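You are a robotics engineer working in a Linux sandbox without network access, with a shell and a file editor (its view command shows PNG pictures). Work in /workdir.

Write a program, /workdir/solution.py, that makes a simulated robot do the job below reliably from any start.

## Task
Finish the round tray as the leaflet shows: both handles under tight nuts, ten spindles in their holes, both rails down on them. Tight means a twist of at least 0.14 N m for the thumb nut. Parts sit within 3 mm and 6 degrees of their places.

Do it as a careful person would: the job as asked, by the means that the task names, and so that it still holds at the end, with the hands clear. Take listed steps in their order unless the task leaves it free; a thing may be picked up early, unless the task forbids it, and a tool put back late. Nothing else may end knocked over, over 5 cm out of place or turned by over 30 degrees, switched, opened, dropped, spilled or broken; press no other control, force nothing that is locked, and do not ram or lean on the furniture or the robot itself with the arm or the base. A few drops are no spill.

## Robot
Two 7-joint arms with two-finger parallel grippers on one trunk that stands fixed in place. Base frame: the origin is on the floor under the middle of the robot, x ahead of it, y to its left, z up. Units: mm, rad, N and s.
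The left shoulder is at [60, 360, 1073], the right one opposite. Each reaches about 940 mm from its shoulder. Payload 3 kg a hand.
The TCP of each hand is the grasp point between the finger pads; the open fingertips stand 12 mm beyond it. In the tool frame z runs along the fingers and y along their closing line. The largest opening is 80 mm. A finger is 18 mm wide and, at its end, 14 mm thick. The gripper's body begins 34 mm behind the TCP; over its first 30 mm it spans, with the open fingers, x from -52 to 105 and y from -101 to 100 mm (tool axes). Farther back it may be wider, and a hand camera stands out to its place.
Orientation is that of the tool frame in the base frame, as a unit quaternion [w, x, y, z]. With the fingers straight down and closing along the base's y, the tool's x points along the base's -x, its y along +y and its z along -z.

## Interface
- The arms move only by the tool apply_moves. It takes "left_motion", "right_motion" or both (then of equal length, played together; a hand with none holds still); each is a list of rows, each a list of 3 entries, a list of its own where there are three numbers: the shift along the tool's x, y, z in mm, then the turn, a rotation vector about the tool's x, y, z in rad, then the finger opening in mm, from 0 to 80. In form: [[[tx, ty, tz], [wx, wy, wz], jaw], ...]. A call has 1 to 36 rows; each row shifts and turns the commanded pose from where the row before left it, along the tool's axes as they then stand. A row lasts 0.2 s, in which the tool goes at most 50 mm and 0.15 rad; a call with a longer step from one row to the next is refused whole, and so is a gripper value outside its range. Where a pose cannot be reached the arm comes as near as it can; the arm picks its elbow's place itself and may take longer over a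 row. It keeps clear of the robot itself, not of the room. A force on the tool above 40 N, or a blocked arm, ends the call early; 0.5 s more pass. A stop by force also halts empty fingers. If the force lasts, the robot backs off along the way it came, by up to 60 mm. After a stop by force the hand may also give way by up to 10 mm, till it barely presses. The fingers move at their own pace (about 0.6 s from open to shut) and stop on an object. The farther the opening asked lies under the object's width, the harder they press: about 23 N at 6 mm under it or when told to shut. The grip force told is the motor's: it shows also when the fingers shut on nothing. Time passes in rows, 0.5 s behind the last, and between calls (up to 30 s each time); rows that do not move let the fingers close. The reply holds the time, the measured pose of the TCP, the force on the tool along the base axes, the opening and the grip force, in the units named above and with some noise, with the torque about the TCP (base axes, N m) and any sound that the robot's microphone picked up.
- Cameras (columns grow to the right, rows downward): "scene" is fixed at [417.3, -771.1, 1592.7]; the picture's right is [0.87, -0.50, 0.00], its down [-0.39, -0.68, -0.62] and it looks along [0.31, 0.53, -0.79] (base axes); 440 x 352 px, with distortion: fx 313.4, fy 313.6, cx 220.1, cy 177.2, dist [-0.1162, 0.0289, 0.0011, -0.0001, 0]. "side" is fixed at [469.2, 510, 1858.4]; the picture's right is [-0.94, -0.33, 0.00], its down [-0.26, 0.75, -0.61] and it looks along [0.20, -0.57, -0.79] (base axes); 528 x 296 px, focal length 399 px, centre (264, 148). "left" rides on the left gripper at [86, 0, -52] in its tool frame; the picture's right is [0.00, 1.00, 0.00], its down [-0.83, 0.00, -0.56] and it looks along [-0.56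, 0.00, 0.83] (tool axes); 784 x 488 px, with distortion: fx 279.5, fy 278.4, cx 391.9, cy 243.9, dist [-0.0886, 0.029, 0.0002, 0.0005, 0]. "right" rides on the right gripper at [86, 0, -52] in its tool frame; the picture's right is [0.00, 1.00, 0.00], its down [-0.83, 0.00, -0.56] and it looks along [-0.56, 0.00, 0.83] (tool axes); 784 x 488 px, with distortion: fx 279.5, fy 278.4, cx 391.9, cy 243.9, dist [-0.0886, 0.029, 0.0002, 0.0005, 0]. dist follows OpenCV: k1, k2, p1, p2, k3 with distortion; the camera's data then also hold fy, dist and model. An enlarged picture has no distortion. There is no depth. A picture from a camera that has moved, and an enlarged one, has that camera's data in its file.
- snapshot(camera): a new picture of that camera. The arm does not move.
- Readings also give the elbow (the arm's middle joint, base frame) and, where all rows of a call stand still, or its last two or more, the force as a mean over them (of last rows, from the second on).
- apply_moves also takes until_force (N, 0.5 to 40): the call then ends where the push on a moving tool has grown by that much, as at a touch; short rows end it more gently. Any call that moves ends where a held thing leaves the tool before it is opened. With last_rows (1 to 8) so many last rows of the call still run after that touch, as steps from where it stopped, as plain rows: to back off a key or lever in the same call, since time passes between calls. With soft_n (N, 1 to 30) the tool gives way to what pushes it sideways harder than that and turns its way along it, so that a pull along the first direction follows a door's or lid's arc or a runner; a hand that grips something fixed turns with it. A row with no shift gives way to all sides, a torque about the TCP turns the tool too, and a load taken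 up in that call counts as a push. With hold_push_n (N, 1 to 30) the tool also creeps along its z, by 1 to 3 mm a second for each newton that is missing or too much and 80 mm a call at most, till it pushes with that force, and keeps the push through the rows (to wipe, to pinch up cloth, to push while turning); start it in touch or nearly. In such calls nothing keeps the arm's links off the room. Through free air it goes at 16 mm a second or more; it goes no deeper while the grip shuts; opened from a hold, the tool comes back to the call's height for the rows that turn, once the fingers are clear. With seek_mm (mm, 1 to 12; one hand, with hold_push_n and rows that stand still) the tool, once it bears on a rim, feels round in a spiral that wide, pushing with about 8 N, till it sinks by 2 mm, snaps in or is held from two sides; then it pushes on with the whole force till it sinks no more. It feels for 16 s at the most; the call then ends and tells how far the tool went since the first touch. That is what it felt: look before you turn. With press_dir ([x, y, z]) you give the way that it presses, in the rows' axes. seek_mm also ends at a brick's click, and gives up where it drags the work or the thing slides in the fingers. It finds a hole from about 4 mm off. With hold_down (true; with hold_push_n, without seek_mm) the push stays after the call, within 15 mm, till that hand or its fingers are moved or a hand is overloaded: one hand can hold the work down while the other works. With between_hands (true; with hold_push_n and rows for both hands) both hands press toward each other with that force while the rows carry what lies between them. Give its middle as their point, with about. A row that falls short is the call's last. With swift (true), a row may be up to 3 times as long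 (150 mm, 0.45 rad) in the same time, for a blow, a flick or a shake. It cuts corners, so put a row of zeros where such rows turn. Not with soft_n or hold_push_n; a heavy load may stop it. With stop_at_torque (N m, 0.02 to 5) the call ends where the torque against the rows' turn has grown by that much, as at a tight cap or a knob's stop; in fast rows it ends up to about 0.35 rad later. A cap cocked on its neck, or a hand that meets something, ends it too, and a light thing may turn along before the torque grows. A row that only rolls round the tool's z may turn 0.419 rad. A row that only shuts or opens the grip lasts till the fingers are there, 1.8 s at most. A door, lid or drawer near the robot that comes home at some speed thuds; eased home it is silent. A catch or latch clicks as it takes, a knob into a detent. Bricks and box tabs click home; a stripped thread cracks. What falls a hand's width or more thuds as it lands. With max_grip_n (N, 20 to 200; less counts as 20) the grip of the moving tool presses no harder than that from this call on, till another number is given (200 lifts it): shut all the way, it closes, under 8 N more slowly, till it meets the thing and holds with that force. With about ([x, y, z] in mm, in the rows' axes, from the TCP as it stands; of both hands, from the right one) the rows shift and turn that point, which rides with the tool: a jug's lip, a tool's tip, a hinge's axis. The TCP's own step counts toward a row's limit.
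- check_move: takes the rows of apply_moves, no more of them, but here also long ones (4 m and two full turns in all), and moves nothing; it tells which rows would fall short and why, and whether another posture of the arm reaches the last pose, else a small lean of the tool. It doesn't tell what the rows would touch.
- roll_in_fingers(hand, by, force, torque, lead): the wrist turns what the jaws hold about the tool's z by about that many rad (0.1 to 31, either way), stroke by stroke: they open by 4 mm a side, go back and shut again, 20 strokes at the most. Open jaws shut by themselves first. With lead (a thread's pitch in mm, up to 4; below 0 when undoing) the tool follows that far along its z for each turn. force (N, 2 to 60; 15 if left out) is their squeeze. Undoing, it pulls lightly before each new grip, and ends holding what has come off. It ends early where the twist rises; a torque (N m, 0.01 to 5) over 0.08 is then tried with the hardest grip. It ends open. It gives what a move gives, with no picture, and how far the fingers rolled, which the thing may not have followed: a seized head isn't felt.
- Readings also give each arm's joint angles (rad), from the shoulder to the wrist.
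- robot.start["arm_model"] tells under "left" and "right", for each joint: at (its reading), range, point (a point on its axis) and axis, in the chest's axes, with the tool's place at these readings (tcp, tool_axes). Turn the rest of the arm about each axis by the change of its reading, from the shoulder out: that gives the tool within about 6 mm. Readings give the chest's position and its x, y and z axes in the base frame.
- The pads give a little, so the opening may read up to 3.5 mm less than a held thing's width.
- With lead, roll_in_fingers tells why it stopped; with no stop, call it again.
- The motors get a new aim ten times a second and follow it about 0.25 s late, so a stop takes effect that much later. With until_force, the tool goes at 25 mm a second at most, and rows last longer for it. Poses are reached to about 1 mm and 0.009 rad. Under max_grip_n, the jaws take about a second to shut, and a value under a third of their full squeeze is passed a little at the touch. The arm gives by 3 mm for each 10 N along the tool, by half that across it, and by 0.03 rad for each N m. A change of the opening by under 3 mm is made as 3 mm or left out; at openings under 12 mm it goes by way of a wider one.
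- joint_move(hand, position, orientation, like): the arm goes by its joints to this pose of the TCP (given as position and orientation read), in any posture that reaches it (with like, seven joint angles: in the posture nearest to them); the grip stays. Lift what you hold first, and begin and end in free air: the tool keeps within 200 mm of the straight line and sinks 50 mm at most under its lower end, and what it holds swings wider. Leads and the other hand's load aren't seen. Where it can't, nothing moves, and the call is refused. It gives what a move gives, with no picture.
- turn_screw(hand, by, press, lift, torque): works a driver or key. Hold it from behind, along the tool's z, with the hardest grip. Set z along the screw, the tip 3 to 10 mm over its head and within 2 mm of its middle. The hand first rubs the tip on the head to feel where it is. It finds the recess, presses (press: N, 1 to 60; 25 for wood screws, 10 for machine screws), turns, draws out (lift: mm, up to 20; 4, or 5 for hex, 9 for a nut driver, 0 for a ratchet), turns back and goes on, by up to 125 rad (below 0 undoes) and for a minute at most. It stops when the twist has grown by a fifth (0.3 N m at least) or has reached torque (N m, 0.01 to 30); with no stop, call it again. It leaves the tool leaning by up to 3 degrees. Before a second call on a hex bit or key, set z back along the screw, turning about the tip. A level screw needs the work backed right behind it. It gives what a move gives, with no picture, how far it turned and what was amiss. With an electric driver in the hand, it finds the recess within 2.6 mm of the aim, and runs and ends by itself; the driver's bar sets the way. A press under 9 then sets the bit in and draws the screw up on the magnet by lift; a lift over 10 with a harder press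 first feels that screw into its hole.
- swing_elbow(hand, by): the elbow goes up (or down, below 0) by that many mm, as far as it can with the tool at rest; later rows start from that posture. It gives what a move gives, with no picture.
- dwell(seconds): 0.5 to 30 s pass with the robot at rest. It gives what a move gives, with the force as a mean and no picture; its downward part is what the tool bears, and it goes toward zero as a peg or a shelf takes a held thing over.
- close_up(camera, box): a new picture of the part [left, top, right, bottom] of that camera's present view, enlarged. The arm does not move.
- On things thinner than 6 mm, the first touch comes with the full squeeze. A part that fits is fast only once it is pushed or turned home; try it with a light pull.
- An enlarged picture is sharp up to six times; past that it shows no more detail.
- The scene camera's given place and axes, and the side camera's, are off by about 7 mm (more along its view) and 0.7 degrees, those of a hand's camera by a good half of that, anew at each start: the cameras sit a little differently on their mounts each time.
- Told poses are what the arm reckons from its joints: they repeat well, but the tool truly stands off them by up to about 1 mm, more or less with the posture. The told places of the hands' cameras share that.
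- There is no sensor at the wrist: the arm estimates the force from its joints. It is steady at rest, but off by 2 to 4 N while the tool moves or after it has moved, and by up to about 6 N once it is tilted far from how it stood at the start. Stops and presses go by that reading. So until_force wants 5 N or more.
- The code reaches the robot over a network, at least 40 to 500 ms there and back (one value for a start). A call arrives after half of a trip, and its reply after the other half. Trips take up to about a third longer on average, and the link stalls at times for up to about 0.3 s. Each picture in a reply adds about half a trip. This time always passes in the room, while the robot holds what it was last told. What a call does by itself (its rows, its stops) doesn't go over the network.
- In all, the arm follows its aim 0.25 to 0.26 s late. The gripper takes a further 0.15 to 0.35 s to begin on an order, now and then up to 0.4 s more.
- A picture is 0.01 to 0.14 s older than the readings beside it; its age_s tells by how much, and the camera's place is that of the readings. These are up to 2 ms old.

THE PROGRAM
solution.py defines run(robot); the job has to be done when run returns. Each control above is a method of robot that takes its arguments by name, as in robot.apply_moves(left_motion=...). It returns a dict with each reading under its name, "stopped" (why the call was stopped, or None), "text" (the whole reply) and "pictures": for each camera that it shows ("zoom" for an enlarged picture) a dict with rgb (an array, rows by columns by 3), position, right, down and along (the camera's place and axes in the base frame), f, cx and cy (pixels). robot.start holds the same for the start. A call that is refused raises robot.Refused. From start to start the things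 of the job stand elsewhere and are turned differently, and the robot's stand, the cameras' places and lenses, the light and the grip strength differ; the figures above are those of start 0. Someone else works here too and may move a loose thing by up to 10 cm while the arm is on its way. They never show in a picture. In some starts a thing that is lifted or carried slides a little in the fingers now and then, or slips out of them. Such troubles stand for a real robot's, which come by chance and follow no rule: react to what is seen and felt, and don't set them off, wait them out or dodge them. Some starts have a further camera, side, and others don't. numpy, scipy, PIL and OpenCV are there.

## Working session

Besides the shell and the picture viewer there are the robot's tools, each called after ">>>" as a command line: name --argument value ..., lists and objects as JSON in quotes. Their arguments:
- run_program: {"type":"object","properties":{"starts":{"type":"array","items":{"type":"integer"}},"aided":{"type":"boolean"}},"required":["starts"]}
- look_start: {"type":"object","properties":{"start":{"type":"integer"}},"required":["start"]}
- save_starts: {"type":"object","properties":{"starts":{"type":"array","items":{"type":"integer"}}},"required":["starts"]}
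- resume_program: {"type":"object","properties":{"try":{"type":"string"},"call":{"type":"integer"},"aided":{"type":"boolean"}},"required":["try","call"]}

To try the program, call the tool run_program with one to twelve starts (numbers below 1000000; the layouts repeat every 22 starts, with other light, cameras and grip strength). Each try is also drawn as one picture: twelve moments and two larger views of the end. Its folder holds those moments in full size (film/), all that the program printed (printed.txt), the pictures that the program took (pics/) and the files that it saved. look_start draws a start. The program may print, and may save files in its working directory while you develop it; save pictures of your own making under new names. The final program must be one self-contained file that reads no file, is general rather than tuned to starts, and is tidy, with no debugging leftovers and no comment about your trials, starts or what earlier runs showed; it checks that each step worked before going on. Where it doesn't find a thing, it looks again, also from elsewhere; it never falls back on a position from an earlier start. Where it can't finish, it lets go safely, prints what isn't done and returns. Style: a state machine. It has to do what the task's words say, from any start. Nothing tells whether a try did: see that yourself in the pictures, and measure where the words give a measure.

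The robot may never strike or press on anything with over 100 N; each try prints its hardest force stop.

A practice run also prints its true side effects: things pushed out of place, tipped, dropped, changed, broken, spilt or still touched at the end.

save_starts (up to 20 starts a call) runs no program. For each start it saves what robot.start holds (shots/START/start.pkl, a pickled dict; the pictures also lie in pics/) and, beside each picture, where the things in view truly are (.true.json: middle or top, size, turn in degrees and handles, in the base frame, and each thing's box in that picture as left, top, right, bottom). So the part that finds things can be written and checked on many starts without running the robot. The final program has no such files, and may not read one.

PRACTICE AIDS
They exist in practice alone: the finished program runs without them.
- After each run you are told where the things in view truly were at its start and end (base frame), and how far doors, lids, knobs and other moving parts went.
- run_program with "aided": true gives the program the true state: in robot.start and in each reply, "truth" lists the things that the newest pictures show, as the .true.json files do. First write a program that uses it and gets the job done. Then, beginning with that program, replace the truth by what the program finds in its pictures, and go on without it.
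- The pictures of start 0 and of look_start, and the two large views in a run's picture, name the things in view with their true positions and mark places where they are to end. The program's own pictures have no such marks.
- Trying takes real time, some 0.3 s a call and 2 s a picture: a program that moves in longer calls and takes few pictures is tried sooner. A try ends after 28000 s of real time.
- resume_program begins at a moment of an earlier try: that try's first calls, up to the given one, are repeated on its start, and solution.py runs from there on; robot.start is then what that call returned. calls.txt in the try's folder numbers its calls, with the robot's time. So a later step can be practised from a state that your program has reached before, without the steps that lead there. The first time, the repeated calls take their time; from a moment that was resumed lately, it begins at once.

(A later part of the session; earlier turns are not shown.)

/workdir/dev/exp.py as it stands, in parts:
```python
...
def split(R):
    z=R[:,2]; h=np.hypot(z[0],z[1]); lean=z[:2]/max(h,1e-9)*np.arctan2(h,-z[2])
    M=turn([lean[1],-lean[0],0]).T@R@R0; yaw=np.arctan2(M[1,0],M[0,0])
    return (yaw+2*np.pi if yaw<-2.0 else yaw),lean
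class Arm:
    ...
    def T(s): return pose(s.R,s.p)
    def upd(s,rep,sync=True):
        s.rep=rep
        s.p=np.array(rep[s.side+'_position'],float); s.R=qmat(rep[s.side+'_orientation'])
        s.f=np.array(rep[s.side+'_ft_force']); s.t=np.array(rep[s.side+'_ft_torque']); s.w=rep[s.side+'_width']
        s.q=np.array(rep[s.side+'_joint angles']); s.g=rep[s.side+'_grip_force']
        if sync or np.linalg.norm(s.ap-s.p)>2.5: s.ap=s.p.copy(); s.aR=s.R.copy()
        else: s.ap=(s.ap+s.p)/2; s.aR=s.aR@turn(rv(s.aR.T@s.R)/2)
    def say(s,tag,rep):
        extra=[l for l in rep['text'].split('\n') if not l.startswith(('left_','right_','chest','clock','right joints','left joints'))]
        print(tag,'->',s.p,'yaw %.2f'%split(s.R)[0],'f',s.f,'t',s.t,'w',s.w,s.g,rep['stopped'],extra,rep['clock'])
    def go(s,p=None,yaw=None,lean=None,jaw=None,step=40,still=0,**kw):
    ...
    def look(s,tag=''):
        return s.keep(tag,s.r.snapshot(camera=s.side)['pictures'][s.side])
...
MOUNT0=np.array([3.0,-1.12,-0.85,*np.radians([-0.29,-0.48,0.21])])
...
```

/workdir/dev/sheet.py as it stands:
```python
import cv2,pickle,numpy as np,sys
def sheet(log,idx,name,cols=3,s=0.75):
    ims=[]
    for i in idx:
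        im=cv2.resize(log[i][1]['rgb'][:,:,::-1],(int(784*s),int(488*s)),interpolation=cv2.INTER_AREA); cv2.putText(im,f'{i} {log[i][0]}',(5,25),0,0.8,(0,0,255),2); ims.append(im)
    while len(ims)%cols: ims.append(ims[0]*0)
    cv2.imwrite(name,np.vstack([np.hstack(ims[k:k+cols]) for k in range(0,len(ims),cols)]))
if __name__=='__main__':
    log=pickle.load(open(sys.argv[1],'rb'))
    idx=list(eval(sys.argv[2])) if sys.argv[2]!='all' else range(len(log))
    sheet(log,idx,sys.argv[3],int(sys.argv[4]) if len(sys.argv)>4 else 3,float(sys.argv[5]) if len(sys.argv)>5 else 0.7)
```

>>> run_program --starts '[0]' --aided true

```text
start 0: the program ran to its end; ended at 88 s after 49 calls; force stops 1, the hardest at 40 N; side effects: none; picture: runs/009_start0/film.png
truly, at the start (base frame, mm): rose tray board middle [757.0, -256.0, 747.0], turned -87.0 degrees; spindle middle [872.0, 112.0, 758.0], turned -89.0 degrees; spindle middle [874.0, 47.0, 758.0], turned -89.0 degrees; spindle middle [875.0, -18.0, 758.0], turned -89.0 degrees; spindle middle [817.0, 111.0, 758.0], turned -89.0 degrees; spindle middle [819.0, 46.0, 758.0], turned -89.0 degrees; spindle middle [820.0, -19.0, 758.0], turned -89.0 degrees; spindle middle [762.0, 109.0, 758.0], turned -89.0 degrees; spindle middle [764.0, 44.0, 758.0], turned -89.0 degrees; spindle middle [765.0, -21.0, 758.0], turned -89.0 degrees; spindle middle [707.0, 108.0, 758.0], turned -89.0 degrees; curved rail middle [760.0, -493.0, 736.0], turned 4.0 degrees; bow handle middle [767.0, -600.0, 748.0], turned -86.0 degrees; curved rail middle [764.0, -545.0, 736.0], turned 4.0 degrees; bow handle middle [770.0, -645.0, 748.0], turned -86.0 degrees; thumb nut middle [654.0, 117.0, 739.0], turned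 1.0 degrees
truly, at the end (base frame, mm): rose tray board middle [754.0, -256.0, 747.0], turned -87.0 degrees; spindle middle [872.0, 112.0, 758.0], turned -89.0 degrees; spindle middle [874.0, 47.0, 758.0], turned -89.0 degrees; spindle middle [875.0, -18.0, 758.0], turned -89.0 degrees; spindle middle [817.0, 111.0, 758.0], turned -89.0 degrees; spindle middle [819.0, 46.0, 758.0], turned -89.0 degrees; spindle middle [820.0, -19.0, 758.0], turned -89.0 degrees; spindle middle [762.0, 109.0, 758.0], turned -89.0 degrees; spindle middle [764.0, 44.0, 758.0], turned -89.0 degrees; spindle middle [765.0, -21.0, 758.0], turned -89.0 degrees; spindle middle [707.0, 108.0, 758.0], turned -89.0 degrees; curved rail middle [760.0, -493.0, 736.0], turned 4.0 degrees; bow handle middle [691.0, -137.0, 779.0], turned -85.0 degrees; curved rail middle [764.0, -545.0, 736.0], turned 4.0 degrees; bow handle middle [770.0, -645.0, 748.0], turned -86.0 degrees; thumb nut middle [654.0, 117.0, 739.0], turned 1.0 degrees
t [ 0.09 -0.05  0.08] w 30.4 0.1 None ['stops so far: 1, the hardest at 40 N'] 56.6
r go [ 690.3 -133.   854.4]  -> [ 690.7 -133.   854.8] yaw 0.06 f [ 0.1 -1.   0.4] t [-0.09 -0.16  0.05] w 30.4 0.1 None ['stops so far: 1, the hardest at 40 N'] 58.8
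r go [640. -38. 810.]  -> [639.7 -37.9 809.8] yaw 0.00 f [-0.8 -1.1  1.5] t [ 0.15 -0.34  0.03] w 30.4 0.2 None ['stops so far: 1, the hardest at 40 N'] 61.1
nut [657.68 -32.63 729.7   -0.     0.    -0.  ] 0.9574468085106383
r go [657.68 -32.63 758.7 ]  -> [657.3 -32.4 758.3] yaw 0.00 f [-0.3 -1.2  1.3] t [ 0.29 -0.28  0.07] w 30.4 0.0 None ['stops so far: 1, the hardest at 40 N'] 64.0
r go [657.68 -32.63 746.7 ]  -> [657.7 -32.9 746.7] yaw 0.00 f [ 0.1 -0.6  0.2] t [ 0.13 -0.21  0.07] w 30.4 0.0 None ['stops so far: 1, the hardest at 40 N'] 65.8
r go [657.68 -32.63 746.7 ]  -> [657.8 -32.9 746.9] yaw -0.01 f [-0.6  0.2  1.3] t [ 0.06 -0.32  0.08] w 30.4 0.1 None ['stops so far: 1, the hardest at 40 N'] 67.2
r go [657.74 -32.76 746.8 ]  -> [657.7 -32.9 746.8] yaw -0.01 f [-0.7  0.1  1.3] t [ 0.06 -0.33  0.09] w 19.3 22.8 None ['stops so far: 1, the hardest at 40 N'] 68.9
hold [ -0.01   0.2   17.1    0.54 179.88   0.36]
r go [657.7 -32.9 816.8]  -> [658.1 -32.9 817. ] yaw -0.01 f [0.4 0.  0. ] t [ 0.12 -0.11  0.07] w 19.3 22.7 None ['stops so far: 1, the hardest at 40 N'] 71.1
r go [ 632.61 -136.49  821.02]  -> [ 633.  -135.8  821. ] yaw 0.06 f [-0.2 -0.4  0.7] t [ 0.15 -0.13 -0.02] w 19.3 23.2 None ['stops so far: 1, the hardest at 40 N'] 73.2
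r go [ 632.61 -136.49  803.02]  -> [ 632.7 -136.9  803.6] yaw 0.06 f [-1.1 -1.   0.3] t [ 0.14 -0.18  0.02] w 19.3 22.6 None ['stops so far: 1, the hardest at 40 N'] 75.5
hold2 [   0.35    0.21   16.91   -0.54 -179.85   -0.77] [-0.37  0.01  0.18 -0.26  0.27  0.  ] 0.9479768786127167
tray [ 697.54 -254.82  760.85    0.      0.      3.38] 0.07075471698113207
r go [ 632.78 -136.61  794.76]  -> [ 632.6 -136.8  794.6] yaw 0.06 f [-0.3 -0.7  2. ] t [ 0.13 -0.15  0.19] w 19.3 22.5 None ['stops so far: 1, the hardest at 40 N'] 77.8
r go [ 632.78 -136.61  785.76] {'until_force': 5} -> [ 632.9 -136.9  786.8] yaw 0.06 f [ 0.3 -0.4  0.3] t [ 0.13 -0.05  0.1 ] w 19.3 23.1 None ['stops so far: 1, the hardest at 40 N'] 81.4
nut at [-57.9  121.71   9.04]
roll_in_fingers {'hand': 'right', 'by': 0.7, 'lead': 1.0} -> [ 633.1 -136.5  786.3] yaw -0.63 f [ 0.2 -0.7  1.7] t [ 0.08 -0.24  0.1 ] w 31.3 0.0 None ['stops so far: 1, the hardest at 40 N', 'fingers rolled: 0.698', 'strokes: 1'] 87.8
```

```bash
cd /workdir/runs/009_start0; cut -c1-330 printed.txt; python3 ../../dev/sheet.py log_left.pkl all /tmp/b.png 2 1;  python3 ../../dev/sheet.py log_right.pkl 'range(3,13)' /tmp/c.png 3 0.7
```

```text
l go [ 640.   60. 1000.]  -> [ 639.4   60.  1000.4] yaw 0.00 f [-0.5  0.5  0. ] t [ 0.1   0.17 -0.13] w 79.9 0.1 None [] 1.3
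r go [ 640. -260. 1000.]  -> [ 639.9 -259.4  999.8] yaw -0.00 f [-0.7 -1.   1.1] t [ 0.25 -0.39 -0.02] w 79.9 0.0 None [] 3.9
l go [ 640.   60. 1000.]  -> [639.7  59.9 999.9] yaw -1.57 f [-0.8  0.3 -1.1] t [ 0.12  0.06 -0.06] w 79.9 0.1 None [] 7.0
l go [ 640.   40. 1000.]  -> [639.8  39.7 999.9] yaw -1.57 f [-2.2  0.4  0.5] t [ 0.1  -0.09 -0.08] w 79.9 0.0 None [] 9.8
l go [ 640.   60. 1000.]  -> [640.   61.1 999.6] yaw -1.57 f [ 0.6 -1.6 -1. ] t [ 0.18  0.07 -0.01] w 79.9 0.1 None [] 12.8
l go [ 400.  420. 1050.]  -> [ 400.8  420.3 1049.8] yaw -0.00 f [ 0.5 -1.7 -3. ] t [ 0.24  0.1  -0.03] w 79.9 0.1 None [] 16.0
r go [ 680. -260.  930.]  -> [ 679.9 -259.7  929.8] yaw -0.00 f [ 0.6 -1.1  1.8] t [ 0.1  -0.07  0.09] w 79.9 0.1 None [] 17.9
tray [ 757.69 -255.81  759.71   -0.     -0.      3.15] 1.0
r go [ 757. -256.  779.]  -> [ 757.3 -255.3  779.6] yaw -0.00 f [ 0.4 -1.1  1.2] t [ 0.03 -0.18  0.01] w 79.9 0.1 None [] 20.2
r go [ 757. -256.  765.] {'until_force': 6} -> [ 757.7 -255.4  772.4] yaw -0.00 f [-1.5 -0.3  2.3] t [-0.09 -0.33  0.05] w 79.9 0.0 stopped in row 10 (right hand): the force on the tool changed by as much as was asked; the commanded pose now lies on the row's line, as far along as the tool got ["stopped in row 10 (right hand): t
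r go [ 695.7 -255.4  772.4] {'hold_push_n': 10} -> [ 741.9 -256.3  772.7] yaw 0.00 f [-0.5 -1.   1.5] t [ 0.08 -0.23  0.06] w 79.9 0.0 stopped in row 6 (right hand): the force on the tool passed its limit at 40 N (the readings are from after the stop); the commanded pose is now the measured one ['stops so far: 1, the hardest at 
r go [ 741.9 -256.3  792.7]  -> [ 741.8 -256.4  791.6] yaw 0.00 f [-0.5 -1.   0.9] t [ 0.23 -0.33  0.08] w 79.9 0.1 None ['stops so far: 1, the hardest at 40 N'] 25.9
r go [ 640. -260.  930.]  -> [ 640.1 -259.1  930. ] yaw 0.00 f [-0.5  0.   0.3] t [ 0.1  -0.17 -0.01] w 79.9 0.1 None ['stops so far: 1, the hardest at 40 N'] 28.3
tray [ 697.72 -255.14  761.53   -0.     -0.      3.16] 0.07954545454545454
r go [ 767. -600.  860.]  -> [ 765.8 -599.3  860.6] yaw -0.01 f [-0.6 -0.9  1. ] t [ 0.04 -0.12 -0.11] w 29.9 0.1 None ['stops so far: 1, the hardest at 40 N'] 32.2
handle [ 767.62 -600.26  728.83   -0.     -0.      3.78] 0.9411764705882353
r go [ 767.62 -600.26  770.83]  -> [ 767.  -600.2  771.7] yaw 0.06 f [-0.7 -0.4  1.5] t [ 0.02 -0.3   0.06] w 29.9 0.1 None ['stops so far: 1, the hardest at 40 N'] 35.6
r go [ 767.62 -600.26  770.83]  -> [ 767.8 -600.   770.6] yaw 0.07 f [-0.6 -1.1  1.2] t [ 0.09 -0.29  0.03] w 29.9 0.1 None ['stops so far: 1, the hardest at 40 N'] 37.0
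r go [ 767.62 -600.26  762.83]  -> [ 767.2 -601.   763.2] yaw 0.07 f [-0.2  1.2  1.5] t [-0.1  -0.16  0.12] w 29.9 0.0 None ['stops so far: 1, the hardest at 40 N'] 38.5
r go [ 767.41 -600.63  763.02]  -> [ 767.5 -600.9  763.3] yaw 0.06 f [-1.8 -0.6  2.4] t [ 0.1  -0.17  0.13] w 9.4 22.9 None ['stops so far: 1, the hardest at 40 N'] 40.3
hold [  -0.09    0.56   34.47   -0.17 -179.88   -0.17]
r go [ 767.5 -600.9  823.3]  -> [ 767.5 -600.7  823.2] yaw 0.06 f [-1.1 -0.3 -0.7] t [ 0.22 -0.29 -0.08] w 9.4 23.0 None ['stops so far: 1, the hardest at 40 N'] 42.5
r go [ 690.99 -133.32  831.53]  -> [ 690.4 -133.1  830.5] yaw 0.06 f [-0.4  0.6 -0.4] t [-0.04 -0.29 -0.05] w 9.4 23.4 None ['stops so far: 1, the hardest at 40 N'] 46.0
r go [ 690.87 -133.96  816.  ]  -> [ 691.4 -133.9  815.4] yaw 0.06 f [-0.7 -1.5  0.1] t [ 0.2  -0.26  0.05] w 9.4 23.3 None ['stops so far: 1, the hardest at 40 N'] 47.6
hold2 [   0.02    0.34   34.38   -0.12 -179.6     0.31] [-0.11 -0.22  0.09  0.31  0.28 -0.03] 0.8665105386416861
tray [ 697.69 -254.86  761.02    0.      0.      3.38] 0.11188811188811189
r go [ 690.31 -133.3   812.4 ]  -> [ 690.5 -133.   812.6] yaw 0.06 f [-0.6 -0.4  0.6] t [ 0.01 -0.25 -0.01] w 9.4 22.7 None ['stops so far: 1, the hardest at 40 N'] 50.0
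r go [ 690.31 -133.3   794.7 ] {'until_force': 6} -> [ 690.3 -133.   794.4] yaw 0.06 f [ 1.1 -0.4  0.9] t [0.1  0.   0.07] w 9.4 22.9 None ['stops so far: 1, the hardest at 40 N'] 54.8
handle at [  0.05 122.41  -1.     0.18  -0.06  -0.09]
r go [ 690.3  -133.15  794.55]  -> [ 690.3 -133.   794.4] yaw 0.06 f [ 1.  -0.4  1. ] t [ 0.09 -0.05  0.08] w 30.4 0.1 None ['stops so far: 1, the hardest at 40 N'] 56.6
r go [ 690.3 -133.   854.4]  -> [ 690.7 -133.   854.8] yaw 0.06 f [ 0.1 -1.   0.4] t [-0.09 -0.16  0.05] w 30.4 0.1 None ['stops so far: 1, the hardest at 40 N'] 58.8
r go [640. -38. 810.]  -> [639.7 -37.9 809.8] yaw 0.00 f [-0.8 -1.1  1.5] t [ 0.15 -0.34  0.03] w 30.4 0.2 None ['stops so far: 1, the hardest at 40 N'] 61.1
nut [657.68 -32.63 729.7   -0.     0.    -0.  ] 0.9574468085106383
r go [657.68 -32.63 758.7 ]  -> [657.3 -32.4 758.3] yaw 0.00 f [-0.3 -1.2  1.3] t [ 0.29 -0.28  0.07] w 30.4 0.0 None ['stops so far: 1, the hardest at 40 N'] 64.0
r go [657.68 -32.63 746.7 ]  -> [657.7 -32.9 746.7] yaw 0.00 f [ 0.1 -0.6  0.2] t [ 0.13 -0.21  0.07] w 30.4 0.0 None ['stops so far: 1, the hardest at 40 N'] 65.8
r go [657.68 -32.63 746.7 ]  -> [657.8 -32.9 746.9] yaw -0.01 f [-0.6  0.2  1.3] t [ 0.06 -0.32  0.08] w 30.4 0.1 None ['stops so far: 1, the hardest at 40 N'] 67.2
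r go [657.74 -32.76 746.8 ]  -> [657.7 -32.9 746.8] yaw -0.01 f [-0.7  0.1  1.3] t [ 0.06 -0.33  0.09] w 19.3 22.8 None ['stops so far: 1, the hardest at 40 N'] 68.9
hold [ -0.01   0.2   17.1    0.54 179.88   0.36]
r go [657.7 -32.9 816.8]  -> [658.1 -32.9 817. ] yaw -0.01 f [0.4 0.  0. ] t [ 0.12 -0.11  0.07] w 19.3 22.7 None ['stops so far: 1, the hardest at 40 N'] 71.1
r go [ 632.61 -136.49  821.02]  -> [ 633.  -135.8  821. ] yaw 0.06 f [-0.2 -0.4  0.7] t [ 0.15 -0.13 -0.02] w 19.3 23.2 None ['stops so far: 1, the hardest at 40 N'] 73.2
r go [ 632.61 -136.49  803.02]  -> [ 632.7 -136.9  803.6] yaw 0.06 f [-1.1 -1.   0.3] t [ 0.14 -0.18  0.02] w 19.3 22.6 None ['stops so far: 1, the hardest at 40 N'] 75.5
hold2 [   0.35    0.21   16.91   -0.54 -179.85   -0.77] [-0.37  0.01  0.18 -0.26  0.27  0.  ] 0.9479768786127167
tray [ 697.54 -254.82  760.85    0.      0.      3.38] 0.07075471698113207
r go [ 632.78 -136.61  794.76]  -> [ 632.6 -136.8  794.6] yaw 0.06 f [-0.3 -0.7  2. ] t [ 0.13 -0.15  0.19] w 19.3 22.5 None ['stops so far: 1, the hardest at 40 N'] 77.8
r go [ 632.78 -136.61  785.76] {'until_force': 5} -> [ 632.9 -136.9  786.8] yaw 0.06 f [ 0.3 -0.4  0.3] t [ 0.13 -0.05  0.1 ] w 19.3 23.1 None ['stops so far: 1, the hardest at 40 N'] 81.4
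nut at [-57.9  121.71   9.04]
roll_in_fingers {'hand': 'right', 'by': 0.7, 'lead': 1.0} -> [ 633.1 -136.5  786.3] yaw -0.63 f [ 0.2 -0.7  1.7] t [ 0.08 -0.24  0.1 ] w 31.3 0.0 None ['stops so far: 1, the hardest at 40 N', 'fingers rolled: 0.698', 'strokes: 1'] 87.8Traceback (most recent call last):
  File "/workdir/runs/009_start0/../../dev/sheet.py", line 11, in <module>
    sheet(log,idx,sys.argv[3],int(sys.argv[4]) if len(sys.argv)>4 else 3,float(sys.argv[5]) if len(sys.argv)>5 else 0.7)
    ~~~~~^^^^^^^^^^^^^^^^^^^^^^^^^^^^^^^^^^^^^^^^^^^^^^^^^^^^^^^^^^^^^^^^^^^^^^^^^^^^^^^^^^^^^^^^^^^^^^^^^^^^^^^^^^^^^^^
  File "/workdir/runs/009_start0/../../dev/sheet.py", line 5, in sheet
    im=cv2.resize(log[i][1]['rgb'][:,:,::-1],(int(784*s),int(488*s)),interpolation=cv2.INTER_AREA); cv2.putText(im,f'{i} {log[i][0]}',(5,25),0,0.8,(0,0,255),2); ims.append(im)
                  ~~~^^^
IndexError: list index out of range
```

View /tmp/b.png

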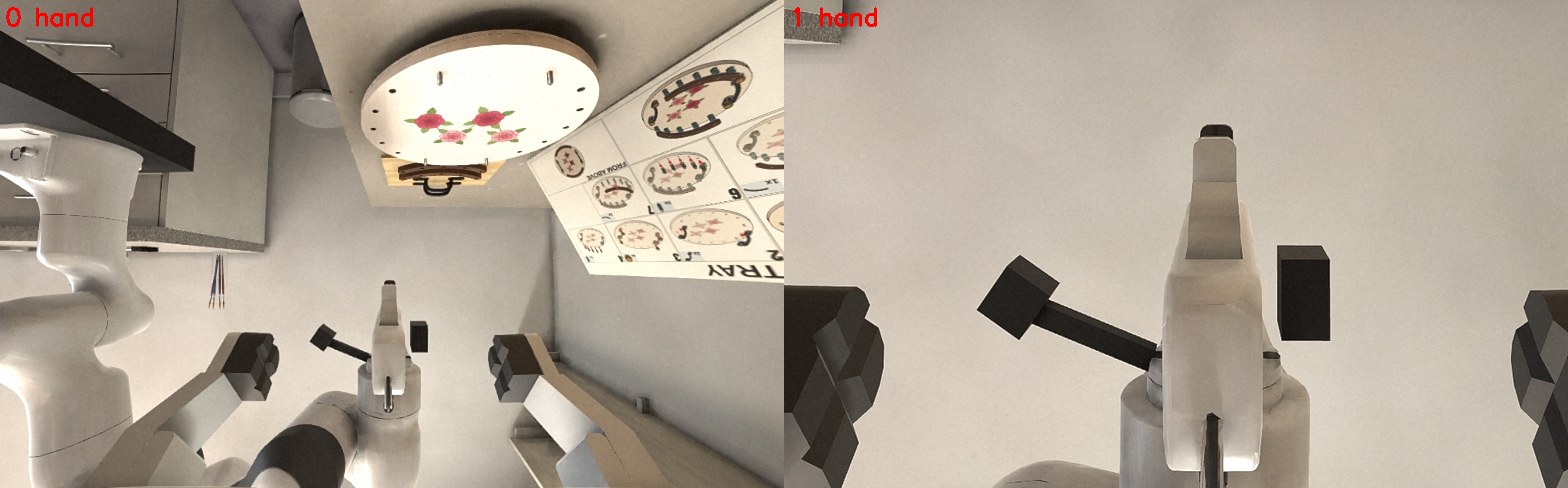

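```bash
cd /workdir; cat > dev/p1.py <<'E'
def run(robot):
    R=Arm(robot,'right'); L=Arm(robot,'left'); R.mount=MOUNT0
    L.go([400,420,1050],0)
    R.go([757,-256,900],0,(0,0))
    R.go([757,-256,779],0,(0,0),still=2)
    R.go([757,-256,765],step=0.6,until_force=5)
    print(R.rep['text'].split('\n')[0])
    def raw(d,n=1,**kw):
        rep=robot.apply_moves(right_motion=[[list(R.R.T@np.array(d,float)),[0,0,0],R.jaw]]*n+[[[0,0,0],[0,0,0],R.jaw]]*0,**kw); R.upd(rep); R.say(f'raw {d} {n} {kw}',rep)
        print('    tray',[t['centre'] for t in rep.get('truth',[]) if 'tray' in t['name']])
    for i in range(4): raw([0,0,-0.7])
    for i in range(8): raw([-1,0,0])
    for i in range(3): raw([-1,0,0],5)
    R.look()
    R.go(R.p+[0,0,60]); R.go([560,-256,850],1.57,jaw=0); R.go([555,-256,762],still=2)
    for f in (2,3,4,5,7):
        raw([1,0,0],12,until_force=f)
    R.go(R.p+[-20,0,0]); R.go(R.p+[0,0,100])
E
cat dev/vis.py dev/shapes.py dev/exp.py dev/p1.py > solution.py
```

```text
(no output)
```

>>> run_program --starts '[0]' --aided true

```text
start 0: the program ran to its end; ended at 55 s after 30 calls; force stops 3, the hardest at 40 N; side effects: none; picture: runs/010_start0/film.png
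truly, at the start (base frame, mm): rose tray board middle [757.0, -256.0, 747.0], turned -87.0 degrees; spindle middle [872.0, 112.0, 758.0], turned -89.0 degrees; spindle middle [874.0, 47.0, 758.0], turned -89.0 degrees; spindle middle [875.0, -18.0, 758.0], turned -89.0 degrees; spindle middle [817.0, 111.0, 758.0], turned -89.0 degrees; spindle middle [819.0, 46.0, 758.0], turned -89.0 degrees; spindle middle [820.0, -19.0, 758.0], turned -89.0 degrees; spindle middle [762.0, 109.0, 758.0], turned -89.0 degrees; spindle middle [764.0, 44.0, 758.0], turned -89.0 degrees; spindle middle [765.0, -21.0, 758.0], turned -89.0 degrees; spindle middle [707.0, 108.0, 758.0], turned -89.0 degrees; curved rail middle [760.0, -493.0, 736.0], turned 4.0 degrees; bow handle middle [767.0, -600.0, 748.0], turned -86.0 degrees; curved rail middle [764.0, -545.0, 736.0], turned 4.0 degrees; bow handle middle [770.0, -645.0, 748.0], turned -86.0 degrees; thumb nut middle [654.0, 117.0, 739.0], turned 1.0 degrees
truly, at the end (base frame, mm): rose tray board middle [777.0, -256.0, 747.0], turned -87.0 degrees; spindle middle [872.0, 112.0, 758.0], turned -89.0 degrees; spindle middle [874.0, 47.0, 758.0], turned -89.0 degrees; spindle middle [875.0, -18.0, 758.0], turned -89.0 degrees; spindle middle [817.0, 111.0, 758.0], turned -89.0 degrees; spindle middle [819.0, 46.0, 758.0], turned -89.0 degrees; spindle middle [820.0, -19.0, 758.0], turned -89.0 degrees; spindle middle [762.0, 109.0, 758.0], turned -89.0 degrees; spindle middle [764.0, 44.0, 758.0], turned -89.0 degrees; spindle middle [765.0, -21.0, 758.0], turned -89.0 degrees; spindle middle [707.0, 108.0, 758.0], turned -89.0 degrees; curved rail middle [760.0, -493.0, 736.0], turned 4.0 degrees; bow handle middle [767.0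, -600.0, 748.0], turned -86.0 degrees; curved rail middle [764.0, -545.0, 736.0], turned 4.0 degrees; bow handle middle [770.0, -645.0, 748.0], turned -86.0 degrees; thumb nut middle [654.0, 117.0, 739.0], turned 1.0 degrees
 0.29 -0.28 -0.03] w 79.9 0.1 None ['stops so far: 3, the hardest at 40 N'] 29.5
    tray [[757.0, -256.0, 747.0]]
raw [-1, 0, 0] 5 {} -> [ 733.9 -255.7  773.2] yaw -0.00 f [ 0.3 -1.   1. ] t [ 0.25 -0.1  -0.05] w 79.9 0.0 None ['stops so far: 3, the hardest at 40 N'] 31.3
    tray [[757.0, -256.0, 747.0]]
r go [ 733.9 -255.7  833.2]  -> [ 733.6 -255.6  832.9] yaw -0.00 f [-1.4 -0.9 -0.5] t [ 0.22 -0.28 -0.02] w 79.9 0.3 None ['stops so far: 3, the hardest at 40 N'] 32.9
r go [ 560. -256.  850.]  -> [ 560.4 -255.5  850.4] yaw 1.57 f [-0.4 -0.9  1.1] t [ 0.18 -0.2   0.09] w 0.0 18.0 None ['stops so far: 3, the hardest at 40 N'] 36.0
r go [ 555. -256.  762.]  -> [ 554.7 -256.4  761.7] yaw 1.57 f [-1.5 -1.6  0.2] t [ 0.25 -0.36 -0.01] w 0.0 18.0 None ['stops so far: 3, the hardest at 40 N'] 37.8
raw [1, 0, 0] 12 {'until_force': 2} -> [ 557.4 -256.2  761.4] yaw 1.57 f [-0.6 -1.3  2.2] t [ 0.1  -0.29 -0.04] w 0.0 17.8 stopped in row 4 (right hand): the force on the tool changed by as much as was asked; the commanded pose now lies on the row's line, as far along as the tool got ['stops so far: 3, the hardest at 40 N', "stopped in row 4 (right hand): the force on the tool changed by as much as was asked; the commanded pose now lies on the row's line, as far along as the tool got"] 39.4
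    tray [[757.0, -256.0, 747.0]]
raw [1, 0, 0] 12 {'until_force': 3} -> [ 568.5 -256.6  762.1] yaw 1.57 f [-1.8 -0.9  1.3] t [ 0.07 -0.37  0.05] w 0.0 17.7 None ['stops so far: 3, the hardest at 40 N'] 42.6
    tray [[757.0, -256.0, 747.0]]
raw [1, 0, 0] 12 {'until_force': 4} -> [ 580.8 -256.3  761.6] yaw 1.57 f [-0.9  0.   1.6] t [-0.12 -0.28 -0.01] w 0.0 18.0 None ['stops so far: 3, the hardest at 40 N'] 45.9
    tray [[757.0, -256.0, 747.0]]
raw [1, 0, 0] 12 {'until_force': 5} -> [ 591.8 -256.3  761.8] yaw 1.57 f [-3.8 -0.3  0.9] t [-0.04 -0.32 -0.02] w 0.0 17.6 None ['stops so far: 3, the hardest at 40 N'] 49.1
    tray [[764.0, -256.0, 747.0]]
raw [1, 0, 0] 12 {'until_force': 7} -> [ 604.3 -256.3  762.1] yaw 1.57 f [-3.6 -1.7  0.3] t [ 0.09 -0.25 -0.04] w 0.0 18.3 None ['stops so far: 3, the hardest at 40 N'] 52.2
    tray [[777.0, -256.0, 747.0]]
r go [ 584.3 -256.3  762.1]  -> [ 584.3 -256.4  761.3] yaw 1.57 f [-0.2 -0.7  0.8] t [ 0.26 -0.16  0.02] w 0.0 17.6 None ['stops so far: 3, the hardest at 40 N'] 53.2
r go [ 584.3 -256.4  861.3]  -> [ 584.8 -256.3  861.2] yaw 1.57 f [-0.7 -0.5  0.8] t [-0.04 -0.1  -0.07] w 0.0 17.7 None ['stops so far: 3, the hardest at 40 N'] 54.6
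```

```bash
cd /workdir/runs/010_start0; cut -c1-200 printed.txt
```

```text
l go [ 400.  420. 1050.]  -> [ 399.   420.1 1049.6] yaw 0.00 f [-1.6 -1.1 -1.7] t [ 0.1  -0.16 -0.09] w 79.9 0.0 None [] 2.5
r go [ 757. -256.  900.]  -> [ 757.4 -256.3  901.5] yaw -0.00 f [-0.2 -1.2 -0.1] t [ 0.03 -0.17 -0.12] w 79.9 0.1 None [] 6.0
r go [ 757. -256.  779.]  -> [ 756.5 -256.4  778.4] yaw -0.00 f [-1.  -0.7  1.5] t [ 0.14 -0.42  0.03] w 79.9 0.2 None [] 8.7
r go [ 757. -256.  765.] {'until_force': 5} -> [ 756.5 -255.4  772.5] yaw -0.00 f [-0.1 -0.6  1.3] t [ 0.24 -0.34 -0.02] w 79.9 0.0 stopped in row 15 (right hand): the force on the tool passed its lim
clock: 12.3
raw [0, 0, -0.7] 1 {} -> [ 756.5 -255.3  772.4] yaw -0.00 f [-1.5 -0.4  5.8] t [ 0.19 -0.32 -0.02] w 79.9 0.0 None ['stops so far: 1, the hardest at 40 N'] 14.1
    tray [[757.0, -256.0, 747.0]]
raw [0, 0, -0.7] 1 {} -> [ 756.5 -255.3  772.4] yaw -0.00 f [-1.6 -0.4  5.9] t [ 0.21 -0.31 -0.02] w 79.9 0.1 None ['stops so far: 1, the hardest at 40 N'] 15.0
    tray [[757.0, -256.0, 747.0]]
raw [0, 0, -0.7] 1 {} -> [ 756.5 -255.3  772.4] yaw -0.00 f [-0.4 -0.1  0.9] t [ 0.21 -0.33 -0.02] w 79.9 0.1 stopped in row 1 (right hand): the force on the tool passed its limit at 40 N (the reading
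    tray [[757.0, -256.0, 747.0]]
raw [0, 0, -0.7] 1 {} -> [ 756.4 -255.2  772.4] yaw -0.00 f [-0.8  0.   0.8] t [ 0.2  -0.36 -0.02] w 79.9 0.0 None ['stops so far: 2, the hardest at 40 N'] 17.1
    tray [[757.0, -256.0, 747.0]]
raw [-1, 0, 0] 1 {} -> [ 756.2 -255.2  772.4] yaw -0.00 f [-0.9  0.   0.6] t [ 0.2  -0.37 -0.02] w 79.9 0.0 None ['stops so far: 2, the hardest at 40 N'] 18.0
    tray [[757.0, -256.0, 747.0]]
raw [-1, 0, 0] 1 {} -> [ 755.  -255.6  772.5] yaw -0.00 f [0.8 0.  3.3] t [ 0.12 -0.21  0.07] w 79.9 0.1 None ['stops so far: 2, the hardest at 40 N'] 19.0
    tray [[757.0, -256.0, 747.0]]
raw [-1, 0, 0] 1 {} -> [ 754.2 -255.2  772.6] yaw -0.00 f [ 1.4 -1.2  3.6] t [ 0.26 -0.09  0.06] w 79.9 0.1 None ['stops so far: 2, the hardest at 40 N'] 20.0
    tray [[757.0, -256.0, 747.0]]
raw [-1, 0, 0] 1 {} -> [ 753.  -255.4  772.3] yaw -0.00 f [ 0.8 -1.5  3.3] t [ 0.36 -0.14  0.05] w 79.9 0.0 None ['stops so far: 2, the hardest at 40 N'] 20.9
    tray [[757.0, -256.0, 747.0]]
raw [-1, 0, 0] 1 {} -> [ 752.3 -255.4  772.6] yaw -0.00 f [ 0.5 -1.2  4.1] t [ 0.24 -0.17  0.01] w 79.9 0.1 None ['stops so far: 2, the hardest at 40 N'] 21.9
    tray [[757.0, -256.0, 747.0]]
raw [-1, 0, 0] 1 {} -> [ 750.8 -255.4  772.3] yaw -0.00 f [ 1.1 -0.5  3.9] t [ 0.13 -0.19 -0.01] w 79.9 0.1 None ['stops so far: 2, the hardest at 40 N'] 22.9
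    tray [[757.0, -256.0, 747.0]]
raw [-1, 0, 0] 1 {} -> [ 750.  -255.2  772.3] yaw -0.00 f [ 1.2 -0.7  4.4] t [ 0.22 -0.17 -0.03] w 79.9 0.1 None ['stops so far: 2, the hardest at 40 N'] 23.9
    tray [[757.0, -256.0, 747.0]]
raw [-1, 0, 0] 1 {} -> [ 748.6 -255.9  772.7] yaw -0.00 f [-1.3 -1.2  0.4] t [ 0.26 -0.38  0.04] w 79.9 0.1 stopped in row 1 (right hand): the force on the tool passed its limit at 40 N (the readings 
    tray [[757.0, -256.0, 747.0]]
raw [-1, 0, 0] 5 {} -> [ 744.3 -255.2  773.5] yaw -0.00 f [ 0.1 -0.5  0.6] t [ 0.27 -0.21 -0.03] w 79.9 0.1 None ['stops so far: 3, the hardest at 40 N'] 27.7
    tray [[757.0, -256.0, 747.0]]
raw [-1, 0, 0] 5 {} -> [ 739.2 -255.5  773.3] yaw -0.00 f [-0.4 -1.   0.9] t [ 0.29 -0.28 -0.03] w 79.9 0.1 None ['stops so far: 3, the hardest at 40 N'] 29.5
    tray [[757.0, -256.0, 747.0]]
raw [-1, 0, 0] 5 {} -> [ 733.9 -255.7  773.2] yaw -0.00 f [ 0.3 -1.   1. ] t [ 0.25 -0.1  -0.05] w 79.9 0.0 None ['stops so far: 3, the hardest at 40 N'] 31.3
    tray [[757.0, -256.0, 747.0]]
r go [ 733.9 -255.7  833.2]  -> [ 733.6 -255.6  832.9] yaw -0.00 f [-1.4 -0.9 -0.5] t [ 0.22 -0.28 -0.02] w 79.9 0.3 None ['stops so far: 3, the hardest at 40 N'] 32.9
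r go [ 560. -256.  850.]  -> [ 560.4 -255.5  850.4] yaw 1.57 f [-0.4 -0.9  1.1] t [ 0.18 -0.2   0.09] w 0.0 18.0 None ['stops so far: 3, the hardest at 40 N'] 36.0
r go [ 555. -256.  762.]  -> [ 554.7 -256.4  761.7] yaw 1.57 f [-1.5 -1.6  0.2] t [ 0.25 -0.36 -0.01] w 0.0 18.0 None ['stops so far: 3, the hardest at 40 N'] 37.8
raw [1, 0, 0] 12 {'until_force': 2} -> [ 557.4 -256.2  761.4] yaw 1.57 f [-0.6 -1.3  2.2] t [ 0.1  -0.29 -0.04] w 0.0 17.8 stopped in row 4 (right hand): the force on the tool changed by as much as wa
    tray [[757.0, -256.0, 747.0]]
raw [1, 0, 0] 12 {'until_force': 3} -> [ 568.5 -256.6  762.1] yaw 1.57 f [-1.8 -0.9  1.3] t [ 0.07 -0.37  0.05] w 0.0 17.7 None ['stops so far: 3, the hardest at 40 N'] 42.6
    tray [[757.0, -256.0, 747.0]]
raw [1, 0, 0] 12 {'until_force': 4} -> [ 580.8 -256.3  761.6] yaw 1.57 f [-0.9  0.   1.6] t [-0.12 -0.28 -0.01] w 0.0 18.0 None ['stops so far: 3, the hardest at 40 N'] 45.9
    tray [[757.0, -256.0, 747.0]]
raw [1, 0, 0] 12 {'until_force': 5} -> [ 591.8 -256.3  761.8] yaw 1.57 f [-3.8 -0.3  0.9] t [-0.04 -0.32 -0.02] w 0.0 17.6 None ['stops so far: 3, the hardest at 40 N'] 49.1
    tray [[764.0, -256.0, 747.0]]
raw [1, 0, 0] 12 {'until_force': 7} -> [ 604.3 -256.3  762.1] yaw 1.57 f [-3.6 -1.7  0.3] t [ 0.09 -0.25 -0.04] w 0.0 18.3 None ['stops so far: 3, the hardest at 40 N'] 52.2
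    tray [[777.0, -256.0, 747.0]]
r go [ 584.3 -256.3  762.1]  -> [ 584.3 -256.4  761.3] yaw 1.57 f [-0.2 -0.7  0.8] t [ 0.26 -0.16  0.02] w 0.0 17.6 None ['stops so far: 3, the hardest at 40 N'] 53.2
r go [ 584.3 -256.4  861.3]  -> [ 584.8 -256.3  861.2] yaw 1.57 f [-0.7 -0.5  0.8] t [-0.04 -0.1  -0.07] w 0.0 17.7 None ['stops so far: 3, the hardest at 40 N'] 54.6
```

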